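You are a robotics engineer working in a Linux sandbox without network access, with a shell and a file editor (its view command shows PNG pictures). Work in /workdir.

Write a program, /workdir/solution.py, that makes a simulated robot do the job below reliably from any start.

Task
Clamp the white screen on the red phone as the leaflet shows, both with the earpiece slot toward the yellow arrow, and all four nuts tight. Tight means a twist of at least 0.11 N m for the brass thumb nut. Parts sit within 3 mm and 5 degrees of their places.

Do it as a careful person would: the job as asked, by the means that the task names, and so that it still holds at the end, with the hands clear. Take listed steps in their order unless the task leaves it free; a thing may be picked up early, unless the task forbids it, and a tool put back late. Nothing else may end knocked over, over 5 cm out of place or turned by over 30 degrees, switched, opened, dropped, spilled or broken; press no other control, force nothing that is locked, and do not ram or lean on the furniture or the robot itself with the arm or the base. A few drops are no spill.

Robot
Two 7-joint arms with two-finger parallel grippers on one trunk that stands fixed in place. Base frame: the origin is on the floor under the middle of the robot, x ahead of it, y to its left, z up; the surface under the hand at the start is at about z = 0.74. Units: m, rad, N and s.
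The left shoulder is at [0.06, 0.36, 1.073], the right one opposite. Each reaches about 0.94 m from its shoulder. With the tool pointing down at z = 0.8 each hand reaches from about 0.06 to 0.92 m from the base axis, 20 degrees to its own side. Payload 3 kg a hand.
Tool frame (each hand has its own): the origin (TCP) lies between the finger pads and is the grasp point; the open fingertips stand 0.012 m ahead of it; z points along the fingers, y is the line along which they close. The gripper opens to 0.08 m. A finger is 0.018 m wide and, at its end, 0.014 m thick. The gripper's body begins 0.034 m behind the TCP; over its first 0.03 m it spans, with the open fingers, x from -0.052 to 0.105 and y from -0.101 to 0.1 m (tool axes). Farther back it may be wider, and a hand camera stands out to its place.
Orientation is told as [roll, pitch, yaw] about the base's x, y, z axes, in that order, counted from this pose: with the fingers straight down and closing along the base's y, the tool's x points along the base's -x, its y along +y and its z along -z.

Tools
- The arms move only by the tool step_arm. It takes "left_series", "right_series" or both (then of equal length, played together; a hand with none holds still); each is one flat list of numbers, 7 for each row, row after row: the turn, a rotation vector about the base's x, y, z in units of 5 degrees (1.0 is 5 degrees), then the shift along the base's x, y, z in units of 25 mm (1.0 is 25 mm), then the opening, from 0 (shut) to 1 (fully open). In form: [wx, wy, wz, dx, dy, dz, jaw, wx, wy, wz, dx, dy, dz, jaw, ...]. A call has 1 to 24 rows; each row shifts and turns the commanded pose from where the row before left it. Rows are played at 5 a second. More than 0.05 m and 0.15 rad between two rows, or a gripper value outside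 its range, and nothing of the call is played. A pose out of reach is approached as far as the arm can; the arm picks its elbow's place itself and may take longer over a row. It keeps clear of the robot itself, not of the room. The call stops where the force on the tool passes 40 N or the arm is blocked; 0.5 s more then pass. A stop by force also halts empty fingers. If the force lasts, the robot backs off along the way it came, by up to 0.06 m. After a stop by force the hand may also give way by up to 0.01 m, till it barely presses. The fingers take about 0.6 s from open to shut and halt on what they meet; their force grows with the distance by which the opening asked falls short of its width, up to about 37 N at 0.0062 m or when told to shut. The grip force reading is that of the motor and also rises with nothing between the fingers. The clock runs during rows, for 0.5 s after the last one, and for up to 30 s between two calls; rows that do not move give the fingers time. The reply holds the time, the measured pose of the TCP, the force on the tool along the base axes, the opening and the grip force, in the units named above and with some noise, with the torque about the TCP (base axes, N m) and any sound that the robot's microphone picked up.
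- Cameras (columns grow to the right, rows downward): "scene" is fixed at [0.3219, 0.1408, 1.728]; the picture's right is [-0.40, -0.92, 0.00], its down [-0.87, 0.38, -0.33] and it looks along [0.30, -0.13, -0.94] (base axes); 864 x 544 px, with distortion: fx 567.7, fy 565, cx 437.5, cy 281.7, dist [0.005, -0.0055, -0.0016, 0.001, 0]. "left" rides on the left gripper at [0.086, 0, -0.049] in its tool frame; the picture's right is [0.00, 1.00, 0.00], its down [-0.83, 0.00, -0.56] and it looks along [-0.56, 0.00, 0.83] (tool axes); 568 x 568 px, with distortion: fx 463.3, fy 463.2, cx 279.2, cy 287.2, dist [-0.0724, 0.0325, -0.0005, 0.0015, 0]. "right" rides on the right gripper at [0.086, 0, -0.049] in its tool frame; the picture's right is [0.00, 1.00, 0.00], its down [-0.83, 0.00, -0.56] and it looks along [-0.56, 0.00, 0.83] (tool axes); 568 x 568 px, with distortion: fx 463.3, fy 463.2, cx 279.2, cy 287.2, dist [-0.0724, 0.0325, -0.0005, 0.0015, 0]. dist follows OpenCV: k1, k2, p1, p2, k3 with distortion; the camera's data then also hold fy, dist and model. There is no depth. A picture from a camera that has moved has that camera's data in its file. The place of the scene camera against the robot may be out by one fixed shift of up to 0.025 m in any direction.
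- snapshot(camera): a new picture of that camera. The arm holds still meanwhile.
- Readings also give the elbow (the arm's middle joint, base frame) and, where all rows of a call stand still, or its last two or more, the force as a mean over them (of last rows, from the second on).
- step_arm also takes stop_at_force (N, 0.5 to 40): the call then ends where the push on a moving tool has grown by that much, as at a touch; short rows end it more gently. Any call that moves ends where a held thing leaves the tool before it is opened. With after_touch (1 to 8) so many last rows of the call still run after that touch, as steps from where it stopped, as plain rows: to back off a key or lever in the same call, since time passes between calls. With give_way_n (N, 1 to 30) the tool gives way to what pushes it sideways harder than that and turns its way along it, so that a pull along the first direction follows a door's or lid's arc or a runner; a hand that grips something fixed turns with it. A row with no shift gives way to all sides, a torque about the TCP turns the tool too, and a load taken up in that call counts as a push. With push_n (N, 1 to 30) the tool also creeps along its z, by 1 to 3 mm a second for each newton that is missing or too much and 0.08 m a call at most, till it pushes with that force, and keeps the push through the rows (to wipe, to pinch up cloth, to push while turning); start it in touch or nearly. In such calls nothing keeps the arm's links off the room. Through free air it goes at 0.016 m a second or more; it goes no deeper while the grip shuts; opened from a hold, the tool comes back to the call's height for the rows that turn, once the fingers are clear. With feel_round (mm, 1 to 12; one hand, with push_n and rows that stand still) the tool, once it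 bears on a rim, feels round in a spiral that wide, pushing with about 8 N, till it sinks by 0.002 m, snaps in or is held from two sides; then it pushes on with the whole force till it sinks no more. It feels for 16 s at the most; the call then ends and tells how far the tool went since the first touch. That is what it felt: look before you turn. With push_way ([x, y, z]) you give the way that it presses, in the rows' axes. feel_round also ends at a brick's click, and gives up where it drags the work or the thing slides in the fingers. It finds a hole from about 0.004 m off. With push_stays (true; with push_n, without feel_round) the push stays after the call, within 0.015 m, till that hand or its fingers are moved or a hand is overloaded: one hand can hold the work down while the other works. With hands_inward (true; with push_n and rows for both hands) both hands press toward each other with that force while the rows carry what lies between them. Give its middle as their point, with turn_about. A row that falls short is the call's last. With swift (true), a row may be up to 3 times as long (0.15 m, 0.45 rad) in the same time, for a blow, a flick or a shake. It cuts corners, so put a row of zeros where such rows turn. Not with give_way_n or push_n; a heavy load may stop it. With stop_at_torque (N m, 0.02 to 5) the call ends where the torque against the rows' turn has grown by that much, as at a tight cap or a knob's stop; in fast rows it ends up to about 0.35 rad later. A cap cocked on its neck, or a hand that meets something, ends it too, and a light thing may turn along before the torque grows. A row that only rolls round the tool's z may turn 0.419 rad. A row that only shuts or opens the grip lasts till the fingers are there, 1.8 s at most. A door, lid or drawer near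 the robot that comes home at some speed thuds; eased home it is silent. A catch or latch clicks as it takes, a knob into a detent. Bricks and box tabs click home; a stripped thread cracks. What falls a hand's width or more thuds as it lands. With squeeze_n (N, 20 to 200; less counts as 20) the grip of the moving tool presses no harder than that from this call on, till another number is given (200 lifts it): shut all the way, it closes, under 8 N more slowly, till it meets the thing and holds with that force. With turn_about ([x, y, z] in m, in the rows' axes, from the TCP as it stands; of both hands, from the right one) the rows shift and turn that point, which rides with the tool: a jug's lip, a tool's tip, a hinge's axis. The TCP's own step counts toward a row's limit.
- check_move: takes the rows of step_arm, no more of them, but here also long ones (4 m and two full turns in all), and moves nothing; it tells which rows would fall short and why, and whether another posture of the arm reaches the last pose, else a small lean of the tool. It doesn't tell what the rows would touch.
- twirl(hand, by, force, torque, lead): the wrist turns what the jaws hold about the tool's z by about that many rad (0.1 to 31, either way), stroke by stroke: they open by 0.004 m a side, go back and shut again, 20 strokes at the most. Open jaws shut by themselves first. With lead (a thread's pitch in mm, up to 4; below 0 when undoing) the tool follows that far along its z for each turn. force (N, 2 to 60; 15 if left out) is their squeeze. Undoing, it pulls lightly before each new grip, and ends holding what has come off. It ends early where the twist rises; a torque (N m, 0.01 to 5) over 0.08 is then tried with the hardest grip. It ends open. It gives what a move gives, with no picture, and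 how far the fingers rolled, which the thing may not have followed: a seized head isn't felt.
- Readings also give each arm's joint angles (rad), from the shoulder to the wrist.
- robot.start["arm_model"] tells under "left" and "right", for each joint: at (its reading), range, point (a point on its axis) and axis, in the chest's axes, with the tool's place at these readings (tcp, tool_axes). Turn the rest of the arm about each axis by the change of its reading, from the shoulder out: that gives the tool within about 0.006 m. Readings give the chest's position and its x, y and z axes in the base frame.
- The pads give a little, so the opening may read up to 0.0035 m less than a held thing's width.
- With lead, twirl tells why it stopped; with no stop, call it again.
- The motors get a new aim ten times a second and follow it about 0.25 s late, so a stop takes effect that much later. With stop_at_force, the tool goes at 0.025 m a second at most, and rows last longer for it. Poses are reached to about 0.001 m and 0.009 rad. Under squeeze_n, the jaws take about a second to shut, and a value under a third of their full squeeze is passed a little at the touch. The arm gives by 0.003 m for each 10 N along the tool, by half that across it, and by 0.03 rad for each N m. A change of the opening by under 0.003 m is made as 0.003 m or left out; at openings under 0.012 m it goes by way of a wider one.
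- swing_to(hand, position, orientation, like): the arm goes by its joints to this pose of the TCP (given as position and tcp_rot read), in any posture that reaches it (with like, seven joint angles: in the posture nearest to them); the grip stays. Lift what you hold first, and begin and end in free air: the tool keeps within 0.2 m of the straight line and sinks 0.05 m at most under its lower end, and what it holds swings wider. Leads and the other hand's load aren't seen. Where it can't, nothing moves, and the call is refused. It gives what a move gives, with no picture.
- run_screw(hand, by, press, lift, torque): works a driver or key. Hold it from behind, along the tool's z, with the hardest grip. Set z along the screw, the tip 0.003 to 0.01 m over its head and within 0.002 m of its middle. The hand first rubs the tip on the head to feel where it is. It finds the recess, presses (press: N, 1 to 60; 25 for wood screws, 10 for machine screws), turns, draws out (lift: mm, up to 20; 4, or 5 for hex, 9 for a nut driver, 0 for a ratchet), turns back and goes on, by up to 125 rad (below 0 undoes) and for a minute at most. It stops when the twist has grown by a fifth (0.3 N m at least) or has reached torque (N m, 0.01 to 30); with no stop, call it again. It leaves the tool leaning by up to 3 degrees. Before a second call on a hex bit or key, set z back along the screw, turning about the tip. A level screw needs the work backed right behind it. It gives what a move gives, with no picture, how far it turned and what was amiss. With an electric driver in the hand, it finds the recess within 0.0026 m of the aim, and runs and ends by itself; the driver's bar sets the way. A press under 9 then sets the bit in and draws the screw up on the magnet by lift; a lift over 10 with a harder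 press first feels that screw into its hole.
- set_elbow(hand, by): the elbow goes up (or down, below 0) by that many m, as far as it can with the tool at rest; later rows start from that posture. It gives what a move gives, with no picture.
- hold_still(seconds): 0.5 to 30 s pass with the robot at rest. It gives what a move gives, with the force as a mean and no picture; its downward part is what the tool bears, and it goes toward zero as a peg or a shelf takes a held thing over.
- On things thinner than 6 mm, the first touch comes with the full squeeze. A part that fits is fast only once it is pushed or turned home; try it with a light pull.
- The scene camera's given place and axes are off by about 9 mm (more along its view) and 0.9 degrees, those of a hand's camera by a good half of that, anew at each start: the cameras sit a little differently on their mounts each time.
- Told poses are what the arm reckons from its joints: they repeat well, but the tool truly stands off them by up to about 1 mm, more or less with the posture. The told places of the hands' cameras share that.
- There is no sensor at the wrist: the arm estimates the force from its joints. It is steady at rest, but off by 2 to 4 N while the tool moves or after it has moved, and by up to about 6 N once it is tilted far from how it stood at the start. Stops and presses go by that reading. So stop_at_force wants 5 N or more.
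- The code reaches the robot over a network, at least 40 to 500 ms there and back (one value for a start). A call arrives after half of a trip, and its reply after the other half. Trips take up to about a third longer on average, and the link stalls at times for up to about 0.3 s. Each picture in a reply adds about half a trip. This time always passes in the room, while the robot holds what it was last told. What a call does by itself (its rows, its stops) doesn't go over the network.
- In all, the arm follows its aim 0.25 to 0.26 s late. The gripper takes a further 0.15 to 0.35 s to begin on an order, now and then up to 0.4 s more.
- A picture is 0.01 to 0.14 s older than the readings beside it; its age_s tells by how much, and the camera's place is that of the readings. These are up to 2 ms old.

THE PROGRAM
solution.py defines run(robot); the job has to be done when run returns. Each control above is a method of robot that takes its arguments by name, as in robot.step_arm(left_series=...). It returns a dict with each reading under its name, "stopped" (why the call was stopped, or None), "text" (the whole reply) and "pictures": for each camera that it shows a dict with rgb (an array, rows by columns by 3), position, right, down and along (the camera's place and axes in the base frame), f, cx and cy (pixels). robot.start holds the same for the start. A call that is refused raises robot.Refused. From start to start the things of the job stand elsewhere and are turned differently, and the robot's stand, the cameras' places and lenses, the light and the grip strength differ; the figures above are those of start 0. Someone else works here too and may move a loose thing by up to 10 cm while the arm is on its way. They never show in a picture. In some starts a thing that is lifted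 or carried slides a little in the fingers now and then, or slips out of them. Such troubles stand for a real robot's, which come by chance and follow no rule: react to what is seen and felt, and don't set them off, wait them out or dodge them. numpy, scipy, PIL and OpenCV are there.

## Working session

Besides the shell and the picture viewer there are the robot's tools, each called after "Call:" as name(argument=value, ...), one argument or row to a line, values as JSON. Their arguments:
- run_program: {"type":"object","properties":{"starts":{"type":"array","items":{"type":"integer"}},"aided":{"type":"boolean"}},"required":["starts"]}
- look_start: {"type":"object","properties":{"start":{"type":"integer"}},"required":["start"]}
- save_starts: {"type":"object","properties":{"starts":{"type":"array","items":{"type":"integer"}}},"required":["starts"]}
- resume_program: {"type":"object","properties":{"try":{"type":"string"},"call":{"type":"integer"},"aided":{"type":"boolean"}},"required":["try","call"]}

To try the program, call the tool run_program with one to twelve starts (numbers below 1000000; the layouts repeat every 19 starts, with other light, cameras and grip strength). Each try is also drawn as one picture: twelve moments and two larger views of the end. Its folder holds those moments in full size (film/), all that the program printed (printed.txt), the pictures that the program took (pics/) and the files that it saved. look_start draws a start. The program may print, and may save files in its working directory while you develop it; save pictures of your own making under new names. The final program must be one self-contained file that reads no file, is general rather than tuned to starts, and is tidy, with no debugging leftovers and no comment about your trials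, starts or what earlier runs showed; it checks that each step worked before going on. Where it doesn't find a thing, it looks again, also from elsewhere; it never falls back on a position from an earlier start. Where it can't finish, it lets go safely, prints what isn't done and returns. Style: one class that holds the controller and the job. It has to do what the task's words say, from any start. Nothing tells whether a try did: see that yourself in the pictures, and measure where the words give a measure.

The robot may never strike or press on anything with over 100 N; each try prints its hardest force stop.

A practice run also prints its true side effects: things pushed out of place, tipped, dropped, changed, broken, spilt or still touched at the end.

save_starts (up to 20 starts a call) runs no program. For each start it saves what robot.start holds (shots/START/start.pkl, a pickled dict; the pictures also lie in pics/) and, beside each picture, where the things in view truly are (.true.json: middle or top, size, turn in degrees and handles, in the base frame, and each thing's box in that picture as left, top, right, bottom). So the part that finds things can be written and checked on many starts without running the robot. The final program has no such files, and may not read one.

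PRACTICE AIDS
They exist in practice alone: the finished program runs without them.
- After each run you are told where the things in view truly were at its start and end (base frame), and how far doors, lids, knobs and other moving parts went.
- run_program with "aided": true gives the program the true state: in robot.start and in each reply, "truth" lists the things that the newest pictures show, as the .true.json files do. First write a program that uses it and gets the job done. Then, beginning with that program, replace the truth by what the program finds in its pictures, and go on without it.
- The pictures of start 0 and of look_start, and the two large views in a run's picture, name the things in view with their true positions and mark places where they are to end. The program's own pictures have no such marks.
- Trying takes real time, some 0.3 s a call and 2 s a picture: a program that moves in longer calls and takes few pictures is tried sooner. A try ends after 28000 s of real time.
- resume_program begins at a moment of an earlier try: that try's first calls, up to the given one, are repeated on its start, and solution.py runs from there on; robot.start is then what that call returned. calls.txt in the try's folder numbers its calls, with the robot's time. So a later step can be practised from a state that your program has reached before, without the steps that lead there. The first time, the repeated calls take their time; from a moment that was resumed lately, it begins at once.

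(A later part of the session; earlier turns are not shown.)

```bash
cd /workdir; cat dev/src/b_motion.py dev/src/c_view.py dev/src/d_fit.py
```

```text
class ScreenClampJob:
    """The controller and the job."""

    def __init__(self, robot):
        self.robot = robot
        self.state = robot.start
        self.hand = None
        self.aim = {hand: self.tool(hand) for hand in SIDE}
        self.gap = dict.fromkeys(SIDE, FULL_GAP)
        self.mount = {hand: np.linalg.inv(self.tool(hand))
                      @ self.told_place(robot.start["pictures"][hand]) for hand in SIDE}
        self.lens = {camera: np.eye(4) for camera in (*SIDE, "scene")}
        self.outlines = {kind: outline(kind) for kind in LOOKS}
        self.clamp = None
        self.clamp_for = {}
        self.nudge = np.eye(4)
        self.arrow = np.zeros(3)
        self.leaflet = pose((0, LEAFLET_FOOT, 0))
        self.parts = []
        self.rests = {}
        self.held = None
        self.dropped = None
        self.chance = np.random.default_rng(0)

    # ---------------------------------------------------------------- the room

    def floor(self):
        return [block(BOARD, self.clamp), block(TABLE, self.clamp)]

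    @staticmethod
    def floor_height(points):
        """The height of the bare bench under points of the clamp's frame."""
        x, y = points[..., 0], points[..., 1]
        return np.where((x > BOARD[0]) & (x < BOARD[1]) & (y > BOARD[2]) & (y < BOARD[3]), 0, -BOARD_THICKNESS)

    def leaflet_boxes(self):
        foot = self.clamp @ self.leaflet
        wide = LEAFLET_HALF_WIDTH + 0.004
        span = 2 * LEAFLET_SLANT * np.sin(LEAFLET_LEAN)
        return [block((-wide, wide, -0.002, 0.05, 0, LEAFLET_SLANT + 0.005),
                      foot @ pose(turn=(-LEAFLET_LEAN, 0, 0))),
                block((-wide, wide, -0.05, 0.002, 0, LEAFLET_SLANT + 0.005),
                      foot @ pose((0, span, 0), (LEAFLET_LEAN, 0, 0)))]

    def clamp_boxes(self):
        limits = [(-0.09, 0.09, -0.056, 0.056, 0, SIZE["clamp"][2])]
        for x, y in STUDS:
            limits.append((x - 0.0065, x + 0.0065, y - 0.0065, y + 0.0065, 0, SHOULDER_TOP))
            limits.append((x - 0.003, x + 0.003, y - 0.003, y + 0.003, 0, STUD_TOP))
            for xs, ys in (((0.0626, 0.0676), (0.0203, 0.0296)), ((0.0533, 0.0626), (0.0296, 0.0346))):
                limits.append((*np.sort(np.sign(x) * np.array(xs)),
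                               *np.sort(np.sign(y) * np.array(ys)), 0, GUIDE_TOP))
        return [block(limit, self.clamp @ self.nudge) for limit in limits]

    def part_box(self, part, margin=0.0):
        """A part's box; the poses of parts are kept in the clamp's frame."""
        return self.clamp @ part.pose, np.array(SIZE[part.kind]) / 2 + margin

    def others(self, *but):
        return [part for part in self.parts
                if part.pose is not None and not any(part is other for other in (self.held, *but))]

    def screens(self, part, above=-0.0005):
        """What hides a part from a camera, or must not be taken for it; other parts count that far above their tops."""
        kind = part and part.kind
        return self.leaflet_boxes() + self.clamp_boxes() + [
            self.part_box(other, (0.004, 0.004, 0.004 if other.kind == kind else above)) for other in self.others(part)]

    def obstacles(self, but=None, nor=None):
        """The boxes that a hand must keep off while it deals with a part; the two of the floor come first."""
        ribs = [block((x - 0.005, x + 0.005, -0.026, 0.026, 0, RIB_HEIGHT), self.clamp @ rest)
                for rest in self.rests.values() for x in (-RIB_ASIDE, RIB_ASIDE)]
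        snags = [(self.clamp @ place, half) for place, half in but.snags] if but else []
        return (self.floor() + self.leaflet_boxes() + self.clamp_boxes() + ribs + snags
                + [self.part_box(part) for part in self.others(but, nor)] + [block(NEXT_STATION, self.clamp)])

    # ----------------------------------------------------------------- the arms

    def tool(self, hand=None):
        """The measured pose of a hand's tool."""
        hand = hand or self.hand
        roll, pitch, yaw = self.state[hand + "_tcp_rot"]
        return shifted(heading(yaw, pitch, roll), self.state[hand + "_position"])

    def reading(self, name):
        return np.array(self.state[f"{self.hand}_{name}"])

    @staticmethod
    def posture(hand, tools):
        """For tool poses: the wrist's place, the reach to spare, the yaw, the lean and the last joint."""
        shoulder = SHOULDER * (1, SIDE[hand], 1)
        axis = tools[..., :3, 2]
        flange = tools[..., :3, 3] - WRIST_BACK * axis - shoulder
        wrist = flange - WRIST_ASIDE * unit(flange - axis * dot(flange, axis)[..., None])
        lean = swing(-UP, axis)
        upright = pose(turn=-lean) @ tools @ DOWN
        middle = np.arctan2(flange[..., 1], flange[..., 0]) - SIDE[hand] * WRIST_MIDDLE
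        twist = wrapped(np.arctan2(upright[..., 1, 0], upright[..., 0, 0]) - middle)
        return SimpleNamespace(wrist=wrist + shoulder, spare=ARM_LENGTH - length(wrist),
                               yaw=middle + twist, lean=lean, twist=twist)

    def reaches(self, hand, tools, spare=0.002):
        arm = self.posture(hand, tools)
        return (arm.spare > spare) & (np.abs(arm.twist) < WRIST_RANGE)

    @staticmethod
    def fingers(tools, gap):
        """The boxes of the two finger tips and then of the two finger roots."""
        return [(tools @ pose(np.multiply.outer(side * (gap + thick) / 2, (0, 1, 0)) + (0, 0, (back + front) / 2)),
                 np.array([wide, thick, front - back]) / 2)
                for wide, thick, back, front in ((0.018, 0.014, -0.008, TIP), (0.022, 0.026, -0.034, -0.008))
                for side in (-1, 1)]

    def hand_room(self, hand, tools, gap, boxes):
        """The least gap to the boxes at each tool pose: that of the finger tips and that of the rest."""
        solids = self.fingers(tools, gap) + [(tools @ frame, half) for frame, half in map(block, HAND)]
        solids.append((pose(self.posture(hand, tools).wrist), np.full(3, 0.06)))
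        gaps = [room(frames, half, boxes, 0.016) for frames, half in solids]
        return np.min(gaps[:2], 0), np.min(gaps[2:], 0)

    def between(self, hand, start, end, step):
        """Tool poses from start to end, turning the way that the wrist can."""
        one, two = self.posture(hand, start), self.posture(hand, end)
        turn = abs(two.yaw - one.yaw) + length(two.lean - one.lean)
        count = int(max(length(end[:3, 3] - start[:3, 3]) / step, turn / 0.13)) + 1
        share = np.arange(1, count + 1)[:, None] / count
        place = start[:3, 3] + share * (end[:3, 3] - start[:3, 3])
        return (pose(place, one.lean + share * (two.lean - one.lean))
                @ heading(one.yaw + share[:, 0] * (two.yaw - one.yaw)))

    def along(self, hand, corners, step):
        return np.concatenate([self.between(hand, a, b, step) for a, b in zip(corners, corners[1:])])

    def play(self, tools, **options):
        """Send the working hand through the poses; returns why it stopped, or None."""
        hand = self.hand
        for first in range(0, len(tools), 24):
            after = tools[first:first + 24]
            before = np.concatenate([self.aim[hand][None], after[:-1]])
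            rows = np.column_stack([turn_of(after @ np.linalg.inv(before)) / np.radians(5),
                                    (after[:, :3, 3] - before[:, :3, 3]) / 0.025,
                                    np.full(len(after), self.gap[hand] / FULL_GAP)])
            self.state = self.robot.step_arm(**{hand + "_series": rows.ravel().tolist()}, **options)
            self.aim[hand] = after[-1]
            if self.state["stopped"] or self.miss(after[-1]) > 0.0025:
                self.aim[hand] = self.tool()
            if self.held and ("left the tool" in (self.state["stopped"] or "") or self.reading("finger_gap") < 0.004):
                self.lose_held()
            if self.state["stopped"]:
                return self.state["stopped"]
        return None

    def lose_held(self):
        """The held part has slipped out: it is to be looked for under the hand."""
        part, self.held = self.held, None
        place = np.linalg.inv(self.clamp) @ self.tool() @ part.hold
        part.pose, part.measured = pose((*place[:2, 3], 0.02), yaw_of(place) * UP), False
        self.dropped = part
        raise RuntimeError(f"the {part.kind} slipped out")

    def miss(self, goal):
        """How far the tool is from a pose, with its turn counted at 5 cm."""
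        tool = self.tool()
        return max(length(tool[:3, 3] - goal[:3, 3]), 0.05 * length(turn_of(tool @ np.linalg.inv(goal))))

    def move(self, *corners, step=0.035, **options):
        return self.play(self.along(self.hand, [self.aim[self.hand], *corners], step), **options)

    def free_move(self, *corners, step=0.035):
        """A move that must meet nothing."""
        for _ in range(3):
            stopped = self.move(*corners, step=step)
            if stopped:
                raise RuntimeError(f"the {self.hand} arm stopped: {stopped}")
            if self.miss(corners[-1]) < 0.0025:
                return
            corners = corners[-1:]
        raise RuntimeError(f"the {self.hand} arm fell short")

    def settle(self, goal):
        """Work the last fraction of a millimetre off."""
        for _ in range(4):
            if self.miss(goal) < 0.0004:
                return
            tool, aim = self.tool(), self.aim[self.hand]
            aim = pose(aim[:3, 3] + 0.6 * (goal[:3, 3] - tool[:3, 3]),
                       0.6 * turn_of(goal @ np.linalg.inv(tool))) @ pose(turn=turn_of(aim))
            self.play(np.array([aim, aim]))
            self.aim[self.hand] = goal

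    def set_gap(self, gap, **options):
        self.gap[self.hand] = min(gap, FULL_GAP)
        return self.play(np.array([self.aim[self.hand]] * 2), **options)

    def travel(self, goal):
        """Go up, across and on to the goal, by the lowest way that is clear."""
        hand, start, boxes = self.hand, self.aim[self.hand], self.obstacles()
        best = None
        for height, back in product((0.04, 0.06, 0.09, 0.11, 0.14, 0.2)[0 if self.held else 2:], (0.0, 0.06, 0.14)):
            lifts = [self.clamp[2, 3] + height - end[2, 3] for end in (start, goal)]
            ends = [shifted(start, UP * max(lifts[0], 0)), shifted(goal, UP * (lifts[1] if self.held else max(lifts[1], 0)))]
            pulled = [shifted(end, -back * self.clamp[:3, 1]) for end in ends] if back else []
            corners = [ends[0], *pulled, ends[1]]
            tools = self.along(hand, corners, 0.02)
            clear = np.min(self.hand_room(hand, tools, self.reading("finger_gap") if self.held else self.gap[hand], boxes))
            if self.held:
                clear = min(clear, room(tools @ self.held.hold, np.array(SIZE[self.held.kind]) / 2, boxes).min())
            if self.posture(hand, tools).spare.min() < -0.003:
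                clear -= 0.02
            if best is None or clear > best[0]:
                best = clear, corners
            if clear > 0.008:
                break
        self.free_move(*best[1], goal)

    def carry(self, goal):
        """Bring the held part over the clamp: low along the bench, then up, and in from the nearest open side."""
        x, y, _ = carried(np.linalg.inv(self.clamp), (goal @ self.held.hold)[:3, 3])
        reach = 0.1 + SIZE[self.held.kind][0 if self.held.kind in LAYERS else 1] / 2
        ways = [(reach - x, 0, 0), (-reach - x, 0, 0), (0, -0.09 - y, 0)][:3 if self.held.kind == "nut" else 2]
        gates = np.array([shifted(goal, self.clamp[:3, :3] @ way) for way in ways])
        cost = self.strain(self.hand, gates, self.reading("finger_gap"), self.obstacles())
        cost = np.where(np.isfinite(cost), length(gates[:, :2, 3] - self.tool()[:2, 3]), np.inf)
        if np.isfinite(cost.min()):
            self.travel(gates[np.argmin(cost)])
            self.free_move(goal)
        else:
            self.travel(goal)

    def park(self, hand):
        """Take a hand out of the way of the other one and of the scene camera."""
        self.hand = hand
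        home = shifted(heading(0.0), (0.42, 0.6 * SIDE[hand], 1.02))
        if self.clamp is None:
            self.free_move(home)
        else:
            self.travel(shifted(heading(0.0), (0.5, 0.3 * SIDE[hand], 0.95)))
            self.free_move(home)
        self.hand = None

    def use(self, hand):
        if self.hand != hand:
            if self.hand:
                self.park(self.hand)
            self.hand = hand
            self.clamp = self.clamp_for.get(hand, self.clamp)

    # -------------------------------------------------------------- the cameras

    @staticmethod
    def told_place(shot):
        axes = np.array([shot["right"], shot["down"], shot["along"]]).T
        return pose(shot["position"], Rotation.from_matrix(axes).as_rotvec())

    def picture(self, camera=None):
        camera = camera or self.hand
        shot = self.robot.snapshot(camera=camera)["pictures"][camera]
        view = SimpleNamespace(camera=camera, shot=shot, told=self.told_place(shot), fingers=[],
                               image=np.log(cv2.GaussianBlur(shot["rgb"].astype("f4"), (0, 0), 0.9) + 25))
        view.grey = np.median(view.image[::8, ::8], (0, 1))
        if camera in SIDE:
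            view.tool = view.told @ np.linalg.inv(self.mount[camera])
            view.fingers = self.fingers(view.tool, self.state[camera + "_finger_gap"])
        return view

    def eye(self, view):
        """Where a picture was truly taken from."""
        return view.told @ self.lens[view.camera]

    def viewpoint(self, hand, target, distance, earlier=(), but=None):
        """A clear tool pose from which the camera sees the target, unlike the earlier ones."""
        yaw, pitch = np.array(list(product(np.arange(24) * np.pi / 12, (-0.4, -0.15, 0.1, 0.3)))).T
        tools = heading(yaw, pitch)
        tools = shifted(tools, target - tools[:, :3, :3] @ carried(self.mount[hand], (0, 0, distance)))
        eyes = (tools @ self.mount[hand])[:, :3, 3]
        boxes = self.obstacles(but)
        good = self.reaches(hand, tools, 0.02) & (tools[:, 2, 3] > self.clamp[2, 3] + 0.075)
        good &= np.min(self.hand_room(hand, tools, FULL_GAP, boxes), 0) > 0.015
        arm, now = self.posture(hand, tools), self.posture(hand, self.aim[hand])
        cost = 0.15 * np.abs(arm.yaw - now.yaw) + np.abs(pitch - 0.15) + 0.1 * np.abs(arm.twist)
        for offset in ((0.015, 0, 0), (-0.015, 0, 0), (0, 0.015, 0), (0, -0.015, 0)):
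            cost += 0.5 * blocked(target + offset + 0.008 * UP, eyes, boxes[2:])
        for view in earlier:
            cost += 4 * np.maximum(0.45 - angle_between(eyes - target, view.told[:3, 3] - target), 0)
        return tools[np.argmin(np.where(good, cost, np.inf))] if good.any() else None

    def pixels(self, view, points):
        eye, shot = self.eye(view), view.shot
        local = (points - eye[:3, 3]) @ eye[:3, :3]
        x, y = np.moveaxis(np.clip(local[..., :2] / np.maximum(local[..., 2:], 1e-3), -1.5, 1.5), -1, 0)
        k1, k2, p1, p2, k3 = shot.get("dist", np.zeros(5))
        r = x * x + y * y
        gain = 1 + r * (k1 + r * (k2 + r * k3))
        u = shot["f"] * (x * gain + 2 * p1 * x * y + p2 * (r + 2 * x * x)) + shot["cx"]
        v = shot.get("fy", shot["f"]) * (y * gain + p1 * (r + 2 * y * y) + 2 * p2 * x * y) + shot["cy"]
        return u.astype("f4"), v.astype("f4")

    def colours(self, view, points):
        """The picture's log colours at a grid of points; nan outside the picture."""
        return cv2.remap(view.image, *self.pixels(view, points), cv2.INTER_LINEAR, borderValue=(np.nan,) * 3)

    def edges(self, view, kind, place, reach, boxes):
        """For each visible edge point of a thing: how far off the picture shows an edge."""
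        eye = self.eye(view)[:3, 3]
        model = self.outlines[kind]
        local = carried(np.linalg.inv(place), eye)
        sight = unit(local - model[:, 0])
        one, two = dot(sight, model[:, 2]), dot(sight, model[:, 3])
        bend = dot(model[:, 2], model[:, 3])
        crease = (np.minimum(one, two) > 0) & (bend < 0.999)
        keep = (np.maximum(one, two) > 0.02) & ~(crease & (bend > 0.5))
        if kind == "nut":
            waist = COLLAR_HEIGHT - SIZE["nut"][2] / 2
            passes = model[:, 0] + sight * ((waist - model[:, 0, 2]) / np.maximum(sight[:, 2], 1e-3))[:, None]
            keep &= (model[:, 0, 2] > waist - 1e-4) | (length(passes[:, :2]) > SIZE["nut"][0] / 2 + 0.0005)
        points, tangents = carried(place, model[keep, 0]), model[keep, 1] @ place[:3, :3].T
        across = unit(np.cross(points - eye, tangents))
        pixel = length(points - eye) / view.shot["f"]
        span = int(reach / np.median(pixel)) + 3
        steps = np.arange(-span, span + 1)
        profile = self.colours(view, points[:, None] + (steps * pixel[:, None])[..., None] * across[:, None])
        slope = length(profile[:, 2:] - profile[:, :-2])
        seen = np.isfinite(slope[:, span - 3:span + 2]).all(1) & ~blocked(eye, points, view.fingers + boxes)
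        slope = np.nan_to_num(slope)
        before, here, after = slope[:, :-2], slope[:, 1:-1], slope[:, 2:]
        clear = (here >= before) * (here > after) * np.maximum(here - 0.02, 0) / (here + 0.08)
        best = np.argmax(clear * np.exp(-0.5 * (steps[2:-2] / (0.7 * span)) ** 2), 1)
        at = np.arange(len(best)), best
        fine = 0.5 * (after[at] - before[at]) / np.maximum(2 * here[at] - before[at] - after[at], 1e-6)
        return SimpleNamespace(points=points, across=across, pixel=pixel, clear=clear[at],
                               offset=steps[2:-2][best] + np.clip(fine, -0.5, 0.5),
                               weight=np.where(crease[keep], 0.4, 1.0) * seen)

    def fit(self, kind, guess, views, leeway, reaches, boxes, lens_leeway=(1e-7,) * 6):
        """Draw a thing's outline onto the edges in the views; returns its pose and how well it fits.

        The leeway says how far it may turn about, and shift along, its own axes.
        With a lens leeway, the place of the views' camera is corrected as well.
        """
        place, camera = guess, views[0].camera
        stiffness = 1 / np.array([*leeway, *lens_leeway]) ** 2
        for reach in reaches:
            found = [self.edges(view, kind, place, reach, boxes) for view in views]
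            slopes = np.vstack([
                np.hstack([sign * np.hstack([np.cross(f.points - frame[:3, 3], f.across) @ frame[:3, :3],
                                             f.across @ frame[:3, :3]])
                           for sign, frame in ((1, place), (-1, self.eye(view)))]) / f.pixel[:, None]
                for f, view in zip(found, views)])
            offset = np.concatenate([f.offset for f in found])
            weight = np.concatenate([f.weight * f.clear for f in found])
            scale = max(0.3 * reach / np.median(found[0].pixel), 0.7)
            gone = np.linalg.inv(guess) @ place
            lens = self.lens[camera] if max(lens_leeway) > 1e-6 else np.eye(4)
            pull = stiffness * np.concatenate([turn_of(gone), gone[:3, 3], turn_of(lens), lens[:3, 3]])
            step = np.zeros(12)
            for widen in (3, 2, 1, 1):
                trust = weight / (1 + ((offset - slopes @ step) / (widen * scale)) ** 2) / (2 * scale) ** 2
                step = np.linalg.solve(slopes.T @ (slopes * trust[:, None]) + np.diag(stiffness),
                                       slopes.T @ (trust * offset) - pull)
            place = place @ pose(step[3:6], step[:3])
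            self.lens[camera] = self.lens[camera] @ pose(step[9:], step[6:9])
        return place, self.support(kind, place, views, boxes)

    def support(self, kind, place, views, boxes):
        """The share of a thing's outline that the views bear out."""
        found = [self.edges(view, kind, place, 0.0006, boxes) for view in views]
        borne = sum(np.sum(f.weight * f.clear * np.exp(-0.5 * (f.offset / (0.8 + 0.0003 / f.pixel)) ** 2))
                    for f in found)
        return borne / (sum(f.weight.sum() for f in found) + 10)
```

```bash
cd /workdir; cat dev/src/e_spot.py dev/src/f_measure.py
```

```text
    def spot(self, view, kind, centre, half, boxes, count=1):
        """Search a level patch for a kind of thing; returns the best (score, pose) pairs."""
        cell = 0.002
        xs, ys = (np.arange(-h, h, cell) for h in half)
        grid = centre + np.stack([*np.meshgrid(xs, ys), np.zeros((len(ys), len(xs)))], -1)
        tints = self.colours(view, grid) @ TO_TINTS
        hidden = blocked(self.eye(view)[:3, 3], grid.reshape(-1, 3), view.fingers + boxes)
        valid = np.isfinite(tints).all(2) & ~hidden.reshape(grid.shape[:2])
        if valid.sum() < 100:
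            return []
        tints = np.where(valid[..., None], tints - np.median(tints[valid], 0), 0).astype("f4") * stress_of(kind)
        if kind == "bar":
            filled = np.where(valid, tints[..., 0], -2).astype("f4")
            tints[..., 0] = -cv2.morphologyEx(filled, cv2.MORPH_BLACKHAT, np.ones((17, 17))) * valid
        size, border = np.array(SIZE[kind][:2]) / 2, 0.025 if kind == "clamp" else 0.009
        extent = int(length(size + border) / cell) + 1
        x, y = np.meshgrid(*[np.arange(-extent, extent + 1) * cell] * 2)
        best, yaws = np.zeros(valid.shape), np.zeros(valid.shape)
        for yaw in np.arange(1 if kind == "nut" else 24) * np.pi / 24:
            pattern, window = template(kind, x * np.cos(yaw) + y * np.sin(yaw), y * np.cos(yaw) - x * np.sin(yaw), border)
            match = sum(cv2.filter2D(tints[..., c], -1, pattern[..., c]) for c in range(3))
            energy = (cv2.filter2D(dot(tints, tints), -1, window)
                      - np.sum(cv2.filter2D(tints, -1, window) ** 2, 2) / window.sum())
            power = np.sum(pattern ** 2)
            score = valid * match / np.sqrt(power * (np.maximum(energy, 0) + 0.04 * power))
            yaws[score > best] = yaw
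            best = np.maximum(best, score)
        found = []
        for _ in range(count):
            at = np.unravel_index(np.argmax(best), best.shape)
            place = pose(grid[at], yaws[at] * UP)
            found.append((best[at], place))
            local = np.abs(carried(np.linalg.inv(place), grid)[..., :2])
            best = best * np.any(local > size + (0.8 * size[0], 0.006), -1)
        return found

    def home_in(self, kind, hit, views):
        """From a hit in the first view: the pose, at any height and lean, whose colours all views match best."""
        half = np.array(SIZE[kind][:2]) / 2 + 0.008
        x, y = (self.chance.uniform(-1, 1, (400, 2)) * half).T
        pattern, window = template(kind, x, y, 0.008)
        pattern, points = pattern[window > 0], np.stack([x, y, 0 * x])[:, window > 0]
        power = np.mean(pattern ** 2)
        lean = {"nut": (0, 0, 0), "bar": (0, 0.25, 0.12)}.get(kind, (0.25, 0.2, 0.15))
        spread = np.diag(np.array([0.005, 0.005, 0.005, *lean]) ** 2)
        sight = unit(hit[:3, 3] - self.eye(views[0])[:3, 3])
        spread[:3, :3] += 0.02 ** 2 * np.outer(sight, sight)
        mean = np.zeros(6)
        for count in (1500,) * 3 + (500,) * 9:
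            steps = self.chance.multivariate_normal(mean, spread, count)
            places = shifted(hit @ pose(turn=steps[:, 3:]), steps[:, :3])
            grid = (places[:, :3, :3] @ points + places[:, :3, 3:]).transpose(0, 2, 1)
            score = 0
            for view in views:
                tints = self.colours(view, grid) @ TO_TINTS * stress_of(kind)
                tints = np.nan_to_num(tints - np.nan_to_num(tints).sum(1, keepdims=True)
                                      / (np.isfinite(tints).sum(1, keepdims=True) + 1e-6))
                score += np.mean(tints * pattern, (1, 2)) / np.sqrt(power * (np.mean(tints ** 2, (1, 2)) + 0.04 * power))
            best = steps[np.argsort(-score)[:40]]
            mean, spread = best.mean(0), 0.8 * np.cov(best.T) + 0.25 * spread
        return shifted(hit @ pose(turn=mean[3:]), mean[:3]) @ pose(-0.4 * SIZE[kind][2] * UP)

    def resembles(self, kind, place, views, boxes):
        """Whether the colours that the views show at a pose are those of a kind of part."""
        inner = np.array(SIZE[kind]) / 2 * ((0.9, 0.85, 1) if kind in LAYERS else (0.7, 0.4, 0))
        points = carried(place, inner * list(product(np.linspace(-1, 1, 24), np.linspace(-1, 1, 9), (1,))))
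        tints = np.vstack([(self.colours(view, points[None])[0] - view.grey)[
            ~blocked(self.eye(view)[:3, 3], points, view.fingers + boxes)] for view in views]) @ TO_TINTS
        light, red, yellow = tints[np.isfinite(tints).all(1)].T
        if len(light) < 40:
            return False
        shares = np.mean([(red < -0.2) & (yellow > 0.1), (red > 0) & (yellow > 0.4),
                          (light < -0.17) & (np.abs(red) < 0.17) & (np.abs(yellow) < 0.22)], 1)
        least, most = SHARES[kind]
        return bool(np.all((shares >= least) & (shares <= most)))

    def front_forward(self, kind, place, views):
        """The pose, turned end for end if the views show the thing's front at its back."""
        if kind not in FRONT_MARK:
            return place
        x, tint = FRONT_MARK[kind]
        top = SIZE[kind][2] * (1 if kind == "clamp" else 0.5)
        patch = list(product((-0.002, -0.001, 0, 0.001, 0.002), (-0.004, -0.002, 0, 0.002, 0.004)))
        points = carried(place, [[(end * x + dx, dy, top) for dx, dy in patch] for end in (1, -1)])
        marks = np.array([self.colours(view, points) @ TO_TINTS @ tint for view in views])
        marks = np.sort(marks)[..., -len(patch) // 3:].mean(2)
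        return place if np.nansum(marks[:, 0] - marks[:, 1]) >= 0 else place @ pose(turn=np.pi * UP)

    # ----------------------------------------------------------- finding things

    @staticmethod
    def stances(kind, place):
        """The ways that a kind of part may lie near a level pose."""
        if kind == "nut":
            leaning = [pose(turn=way * UP) @ pose(turn=(0, tilt, 0))
                       for tilt in (0.7, np.pi / 2, np.pi - 0.7) for way in np.arange(10) * np.pi / 5]
            return [place @ turn for turn in (np.eye(4), pose(turn=(0, np.pi, 0)), *leaning)]
        if kind == "bar":
            return [place @ pose((0, aside, 0), turn) for aside in (0, -0.004, 0.004, -0.008, 0.008)
                    for turn in ((0, 0, 0), (np.pi / 2, 0, 0), (0.4, 0, 0), (-0.4, 0, 0), (0, 0.2, 0), (0, -0.2, 0))]
        return [place @ pose(turn=end * UP) @ pose(turn=turn) for end in (0, np.pi)[:1 + (kind in FRONT_MARK)]
                for turn in ((0, 0, 0), (0.3, 0, 0), (-0.3, 0, 0), (0, 0.2, 0), (0, -0.2, 0))]

    def identify(self, part, guesses, views):
        """The best fit of a lying part to two views, from several first guesses."""
        kind, boxes, solids = part.kind, self.screens(part), self.obstacles(part)

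        def fitted(guess, reaches, leeway=(0.15, 0.15, 0.1, 0.006, 0.006, 0.006)):
            place, support = self.fit(kind, guess, views, leeway, reaches, boxes)
            points = carried(np.linalg.inv(self.clamp) @ place, self.outlines[kind][:, 0])
            sunk = max(np.max(self.floor_height(points) - points[:, 2]),
                       -room(place[None], np.array(SIZE[kind]) / 2, self.leaflet_boxes())[0] - 0.004)
            afloat = gap_under(kind, place, solids) if kind in self.rests or kind not in LAYERS else 0
            support -= 30 * np.clip(max(sunk, afloat) - 0.003, 0, 0.005)
            return place, support if self.resembles(kind, place, views, boxes) else support / 2

        schedules = [(0.003, 0.002, 0.001), (0.006, 0.004, 0.003, 0.002, 0.001)][:1 if kind == "nut" else 2]
        fits = sorted((fitted(*start) for start in product(guesses, schedules)), key=lambda fit: -fit[1])
        fits = [fitted(place, (0.002, 0.001, 0.001)) for place, _ in fits[:3]]
        for flat in [laid_flat(kind, place, solids, 0.0075) for place, _ in fits]:
            if flat is not None:
                fits.append(fitted(flat, (0.003, 0.002, 0.001, 0.001), (0.003, 0.003, 0.1, 0.006, 0.006, 0.0003)))
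        place, support = max(fits, key=lambda fit: fit[1])
        return self.front_forward(kind, place, views), support

    def tidy(self, part, place):
        """A fitted pose in the clamp's frame, right side up, and level where it lies on a level surface."""
        if part.kind == "nut":
            axis = place[:3, 2]
            yaw = yaw_of(self.clamp) if abs(axis[2]) > 0.993 else np.arctan2(axis[1], axis[0])
            tilt = np.pi * (axis[2] < 0) if abs(axis[2]) > 0.993 else angle_between(axis, UP)
            place = pose(place[:3, 3], yaw * UP) @ pose(turn=(0, tilt, 0))
        elif place[2, 2] < 0:
            place = place @ pose(turn=(np.pi, 0, 0))
        flat = laid_flat(part.kind, place, self.obstacles(part), 0.0028)
        return np.linalg.inv(self.clamp) @ (place if flat is None else flat)

    def locate(self, part, views):
        """Where the views show a part near its last place: its pose and how well it fits."""
        kind, last = part.kind, self.clamp @ part.pose
        best = self.identify(part, [last], views)
        if best[1] > SURE + 0.1 and part.measured:
            return best
        floor = self.clamp[2, 3] + (0.006 if kind == "bar" else 0.011)
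        for height in (floor, floor + 0.022, floor + 0.044):
            near, tried = np.array([*last[:2, 3], height]), []
            found = [(*hit, pair) for pair in (views, views[::-1])
                     for hit in self.spot(pair[0], kind, near, (0.14, 0.14), self.screens(part, 0.004), 2)]
            for score, place, pair in sorted(found, key=lambda hit: -hit[0]):
                if score > 0.3 and all(length(place[:3, 3] - other) > 0.006 for other in tried):
                    tried.append(place[:3, 3])
                    fit = self.identify(part, self.stances(kind, shifted(place, -0.003 * UP)), views)
                    if fit[1] < SURE + 0.1:
                        guesses = self.stances(kind, self.home_in(kind, place, pair))
                        fit = max(fit, self.identify(part, guesses, views), key=lambda fit: fit[1])
                    if fit[1] - length(fit[0][:3, 3] - last[:3, 3]) > best[1] - length(best[0][:3, 3] - last[:3, 3]):
                        best = fit
            if best[1] > SURE:
                break
        if kind == "nut" and best[1] > LIKELY:
            best = max(best, self.identify(part, self.stances(kind, pose(best[0][:3, 3])), views), key=lambda fit: fit[1])
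        return best

    def glance(self, target, distance, earlier=(), but=None):
        """A picture of the target with the working hand's camera, or with the other's if it is too far."""
        for hand in sorted(SIDE, key=lambda hand: (hand != self.hand, -SIDE[hand] * target[1])):
            goal = self.viewpoint(hand, target, distance, earlier, but)
            if goal is not None:
                self.use(hand)
                self.gap[hand] = FULL_GAP
                self.travel(goal)
                return self.picture()
        return None

    def look(self, part):
        """Measure a part from two sides; False if it isn't near its last place."""
        views = []
        for distance in (0.22, 0.19, 0.27, 0.22, 0.19):
            target = (self.clamp @ part.pose)[:3, 3]
            view = self.glance(target, distance, views, part)
            if view is None:
                continue
            views.append(view)
            if len(views) > 1:
                place, support = self.locate(part, views[-2:])
                if support > LIKELY:
                    part.pose = self.tidy(part, place)
                part.measured = support > SURE - 0.03 * (len(views) - 2) and length(place[:3, 3] - target) < 0.035
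                if part.measured:
                    return True
                if len(views) > 2 and support < LIKELY:
                    break
        return False

    def candidates(self, view, kind, centre, half, but=None):
        """Likely places of a kind of part in one wide view, the best first, in the clamp's frame."""
        boxes, found = self.screens(but, 0.004), []
        centre = np.array([*centre[:2], self.clamp[2, 3] + (0.006 if kind == "bar" else 0.011)])
        for score, place in self.spot(view, kind, centre, half, boxes, COUNT[kind] + 3):
            place, support = self.fit(kind, shifted(place, -0.002 * UP), [view], (1e-4, 1e-4, 0.1, 0.01, 0.01, 0.002),
                                      (0.005, 0.004, 0.003, 0.002), boxes)
            place = self.front_forward(kind, place, [view])
            if score > 0.3 and support > (0.35 if kind == "bar" else 0.2):
                score *= support if self.resembles(kind, place, [view], boxes) else support / 3
                found.append((score, np.linalg.inv(self.clamp) @ place))
        return [place for _, place in sorted(found, key=lambda hit: -hit[0])]

    def overview(self):
        if self.hand:
            self.park(self.hand)
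        return self.picture("scene")

    def search(self, part):
        """Look for a part all over the bench: from above, then with the hands' cameras."""
        part.pose = None
        stops = [None] + [carried(self.clamp, (x, y, 0)) for y in (0.05, -0.2) for x in (0.25, 0.0, -0.25)]
        for stop in stops:
            view = self.overview() if stop is None else self.glance(stop, 0.36)
            if view is None:
                continue
            centre, half = (carried(self.clamp, (0, -0.06, 0)), (0.33, 0.44)) if stop is None else (stop, (0.2, 0.2))
            for place in self.candidates(view, part.kind, centre, half, part)[:2]:
                part.pose, part.measured = place, False
                if self.look(part):
                    return
                part.pose = None
        raise LookupError(f"the {part.kind} is not to be found")

    def clamp_in(self, view, centre, half):
        """The clamp's pose as one view shows it, or None."""
        fits = []
        for _, place in self.spot(view, "clamp", centre, half, [], 3):
            place = place @ pose(-SIZE["clamp"][2] * UP, np.pi * (place[:3, 1] @ place[:3, 3] < 0) * UP)
            sight = unit(place[:3, 3] - self.eye(view)[:3, 3])
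            fits += [self.fit("clamp", shifted(place, depth * sight), [view], (1e-4, 1e-4, 0.1, 0.01, 0.01, 0.01),
                              (0.008, 0.006, 0.004, 0.003, 0.002, 0.002), []) for depth in (-0.014, 0, 0.014)]
        place, support = max(fits, key=lambda fit: fit[1], default=(None, 0))
        return place if support > LIKELY else None

    def find_clamp(self, scene):
        """A first place for the clamp: from the scene camera, else from above with the hands' cameras."""
        level = TABLE_HEIGHT + BOARD_THICKNESS
        middle = np.array([0.68, 0.0, level + SIZE["clamp"][2]])
        place = self.clamp_in(scene, middle, (0.3, 0.45))
        for y in (0.1, -0.1, 0.3, -0.3):
            if place is None:
                self.use("left" if y > 0 else "right")
                self.free_move(shifted(heading(0.0), (0.55, y, 1.05)))
                place = self.clamp_in(self.picture(), middle, (0.3, 0.45))
        if place is None:
            raise LookupError("the clamp is not to be found")
        self.clamp = pose((*place[:2, 3], level), turn_of(place))

    def feel_height(self):
        """Touch the bed of the empty clamp, if the hand gets there; returns the close views taken on the way."""
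        tools = shifted(heading(yaw_of(self.clamp) + np.arange(4) * np.pi / 2),
                        carried(self.clamp, (0, 0, SIZE["clamp"][2] + TIP + 0.0004)))
        cost = self.strain(self.hand, tools, 0.02, self.obstacles(), -0.002)
        if np.isinf(cost.min()):
            return []
        tool, self.gap[self.hand] = tools[np.argmin(cost)], 0.02
        self.travel(shifted(tool, 0.035 * UP))
        view = self.picture()
        self.lower(tool, 0.015, 0.004)
        self.rise(0.004)
        height = self.lower(tool, 0.015)
        if self.state["stopped"]:
            self.clamp = shifted(self.clamp, height * UP)
        self.rise()
        return [view]

    def fit_clamp(self, views):
        """Correct the clamp's place and the hand camera's together; False if the views don't bear them out."""
        self.lens[self.hand] = np.eye(4)
        fitted, support = self.fit("clamp", self.clamp, views, (1e-5, 1e-5, 0.05, 0.01, 0.01, 1e-6),
                                   (0.014, 0.012, 0.009, 0.006, 0.004, 0.003, 0.002, 0.001, 0.001), [],
                                   (0.02, 0.02, 0.02, 0.008, 0.008, 0.008))
        if support > SURE:
            self.clamp = self.clamp_for[self.hand] = pose(fitted[:3, 3], yaw_of(fitted) * UP)
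            self.arrow = turn_of(np.linalg.inv(fitted) @ self.front_forward("clamp", fitted, views))
        return support > SURE

    def calibrate(self, hand):
        """Look at the clamp from all round: that gives its place for this arm and the camera's on the hand."""
        self.use(hand)
        views, place = [], None
        for distance in (0.27, 0.22, 0.22, 0.22, 0.22, 0.3, 0.25, 0.2):
            goal = self.viewpoint(hand, carried(self.clamp, (0, 0, 0.02)), distance, views)
            if goal is None:
                continue
            self.travel(goal)
            views.append(self.picture())
            if place is None:
                place = self.clamp_in(views[-1], carried(self.clamp, (0, 0, SIZE["clamp"][2])), (0.16, 0.16))
                self.clamp = self.clamp if place is None else pose((*place[:2, 3], self.clamp[2, 3]), turn_of(place))
            if len(views) >= 5 and self.fit_clamp(views) and self.fit_clamp(views + self.feel_height()):
                return
        raise LookupError(f"the {hand} camera gets no good view of the clamp")

    def follow_clamp(self):
        """See whether the clamp has been nudged on the bench; if so, its seats and what is in them go along."""
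        views = []
        for _ in range(2):
            views += filter(None, [self.glance(carried(self.clamp @ self.nudge, 0.02 * UP), 0.25, views)])
        if len(views) < 2:
            return
        before = self.clamp @ self.nudge
        place, support = self.fit("clamp", before, views, (1e-5, 1e-5, 0.1, 0.01, 0.01, 1e-6),
                                  (0.01, 0.006, 0.004, 0.003, 0.002, 0.001, 0.001),
                                  [self.part_box(part) for part in self.others()])
        moved = np.linalg.inv(before) @ place
        if support > SURE and length(moved[:2, 3]) + 0.06 * abs(yaw_of(moved)) > 0.001:
            change = self.nudge @ moved @ np.linalg.inv(self.nudge)
            self.nudge = change @ self.nudge
            for part in self.parts:
                if part.seat is not None:
                    part.pose = change @ part.pose

    def survey(self):
        """Find the clamp, correct all three cameras on it, and take stock of the parts."""
        for hand in SIDE:
            self.park(hand)
        scene = self.picture("scene")
        self.find_clamp(scene)
        for hand in sorted(SIDE, key=lambda hand: -SIDE[hand] * self.clamp[1, 3]):
            self.calibrate(hand)
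        place = self.clamp_in(scene, carried(self.clamp, (0, 0, SIZE["clamp"][2])), (0.16, 0.16))
        if place is not None:
            eye = self.eye(scene)
            self.lens["scene"] = np.linalg.inv(eye) @ self.clamp @ np.linalg.inv(place) @ eye
        self.take_stock(scene)

    def note_rest(self, layer):
        """Each layer starts out on two ribs, which stay behind."""
        self.rests[layer.kind] = pose((*layer.pose[:2, 3], 0), yaw_of(layer.pose) * UP)

    def take_stock(self, scene):
        """Note where the parts lie. The layers get a close look, since from afar a glare can make them look alike."""
        for kind in ("green pad", "orange pad", "phone", "screen", "plate", "bar", "nut"):
            places = self.candidates(scene, kind, carried(self.clamp, (0, -0.05, 0)), (0.29, 0.42))
            for place in (places + [None] * COUNT[kind])[:COUNT[kind]]:
                self.parts.append(SimpleNamespace(kind=kind, pose=place, hold=None, measured=False, seat=None, snags=[]))
        layers = [part for part in self.parts if part.kind in LAYERS and part.pose is not None]
        for layer in sorted(layers, key=lambda layer: SIDE[self.hand] * layer.pose[0, 3]):
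            self.note_rest(layer)
            self.use("left" if (self.clamp @ layer.pose)[1, 3] > 0 else "right")
            if not self.look(layer):
                layer.pose = None
                del self.rests[layer.kind]
        for part in self.parts:
            if part.pose is None:
                self.search(part)
            if part.kind in LAYERS:
                self.note_rest(part)
```

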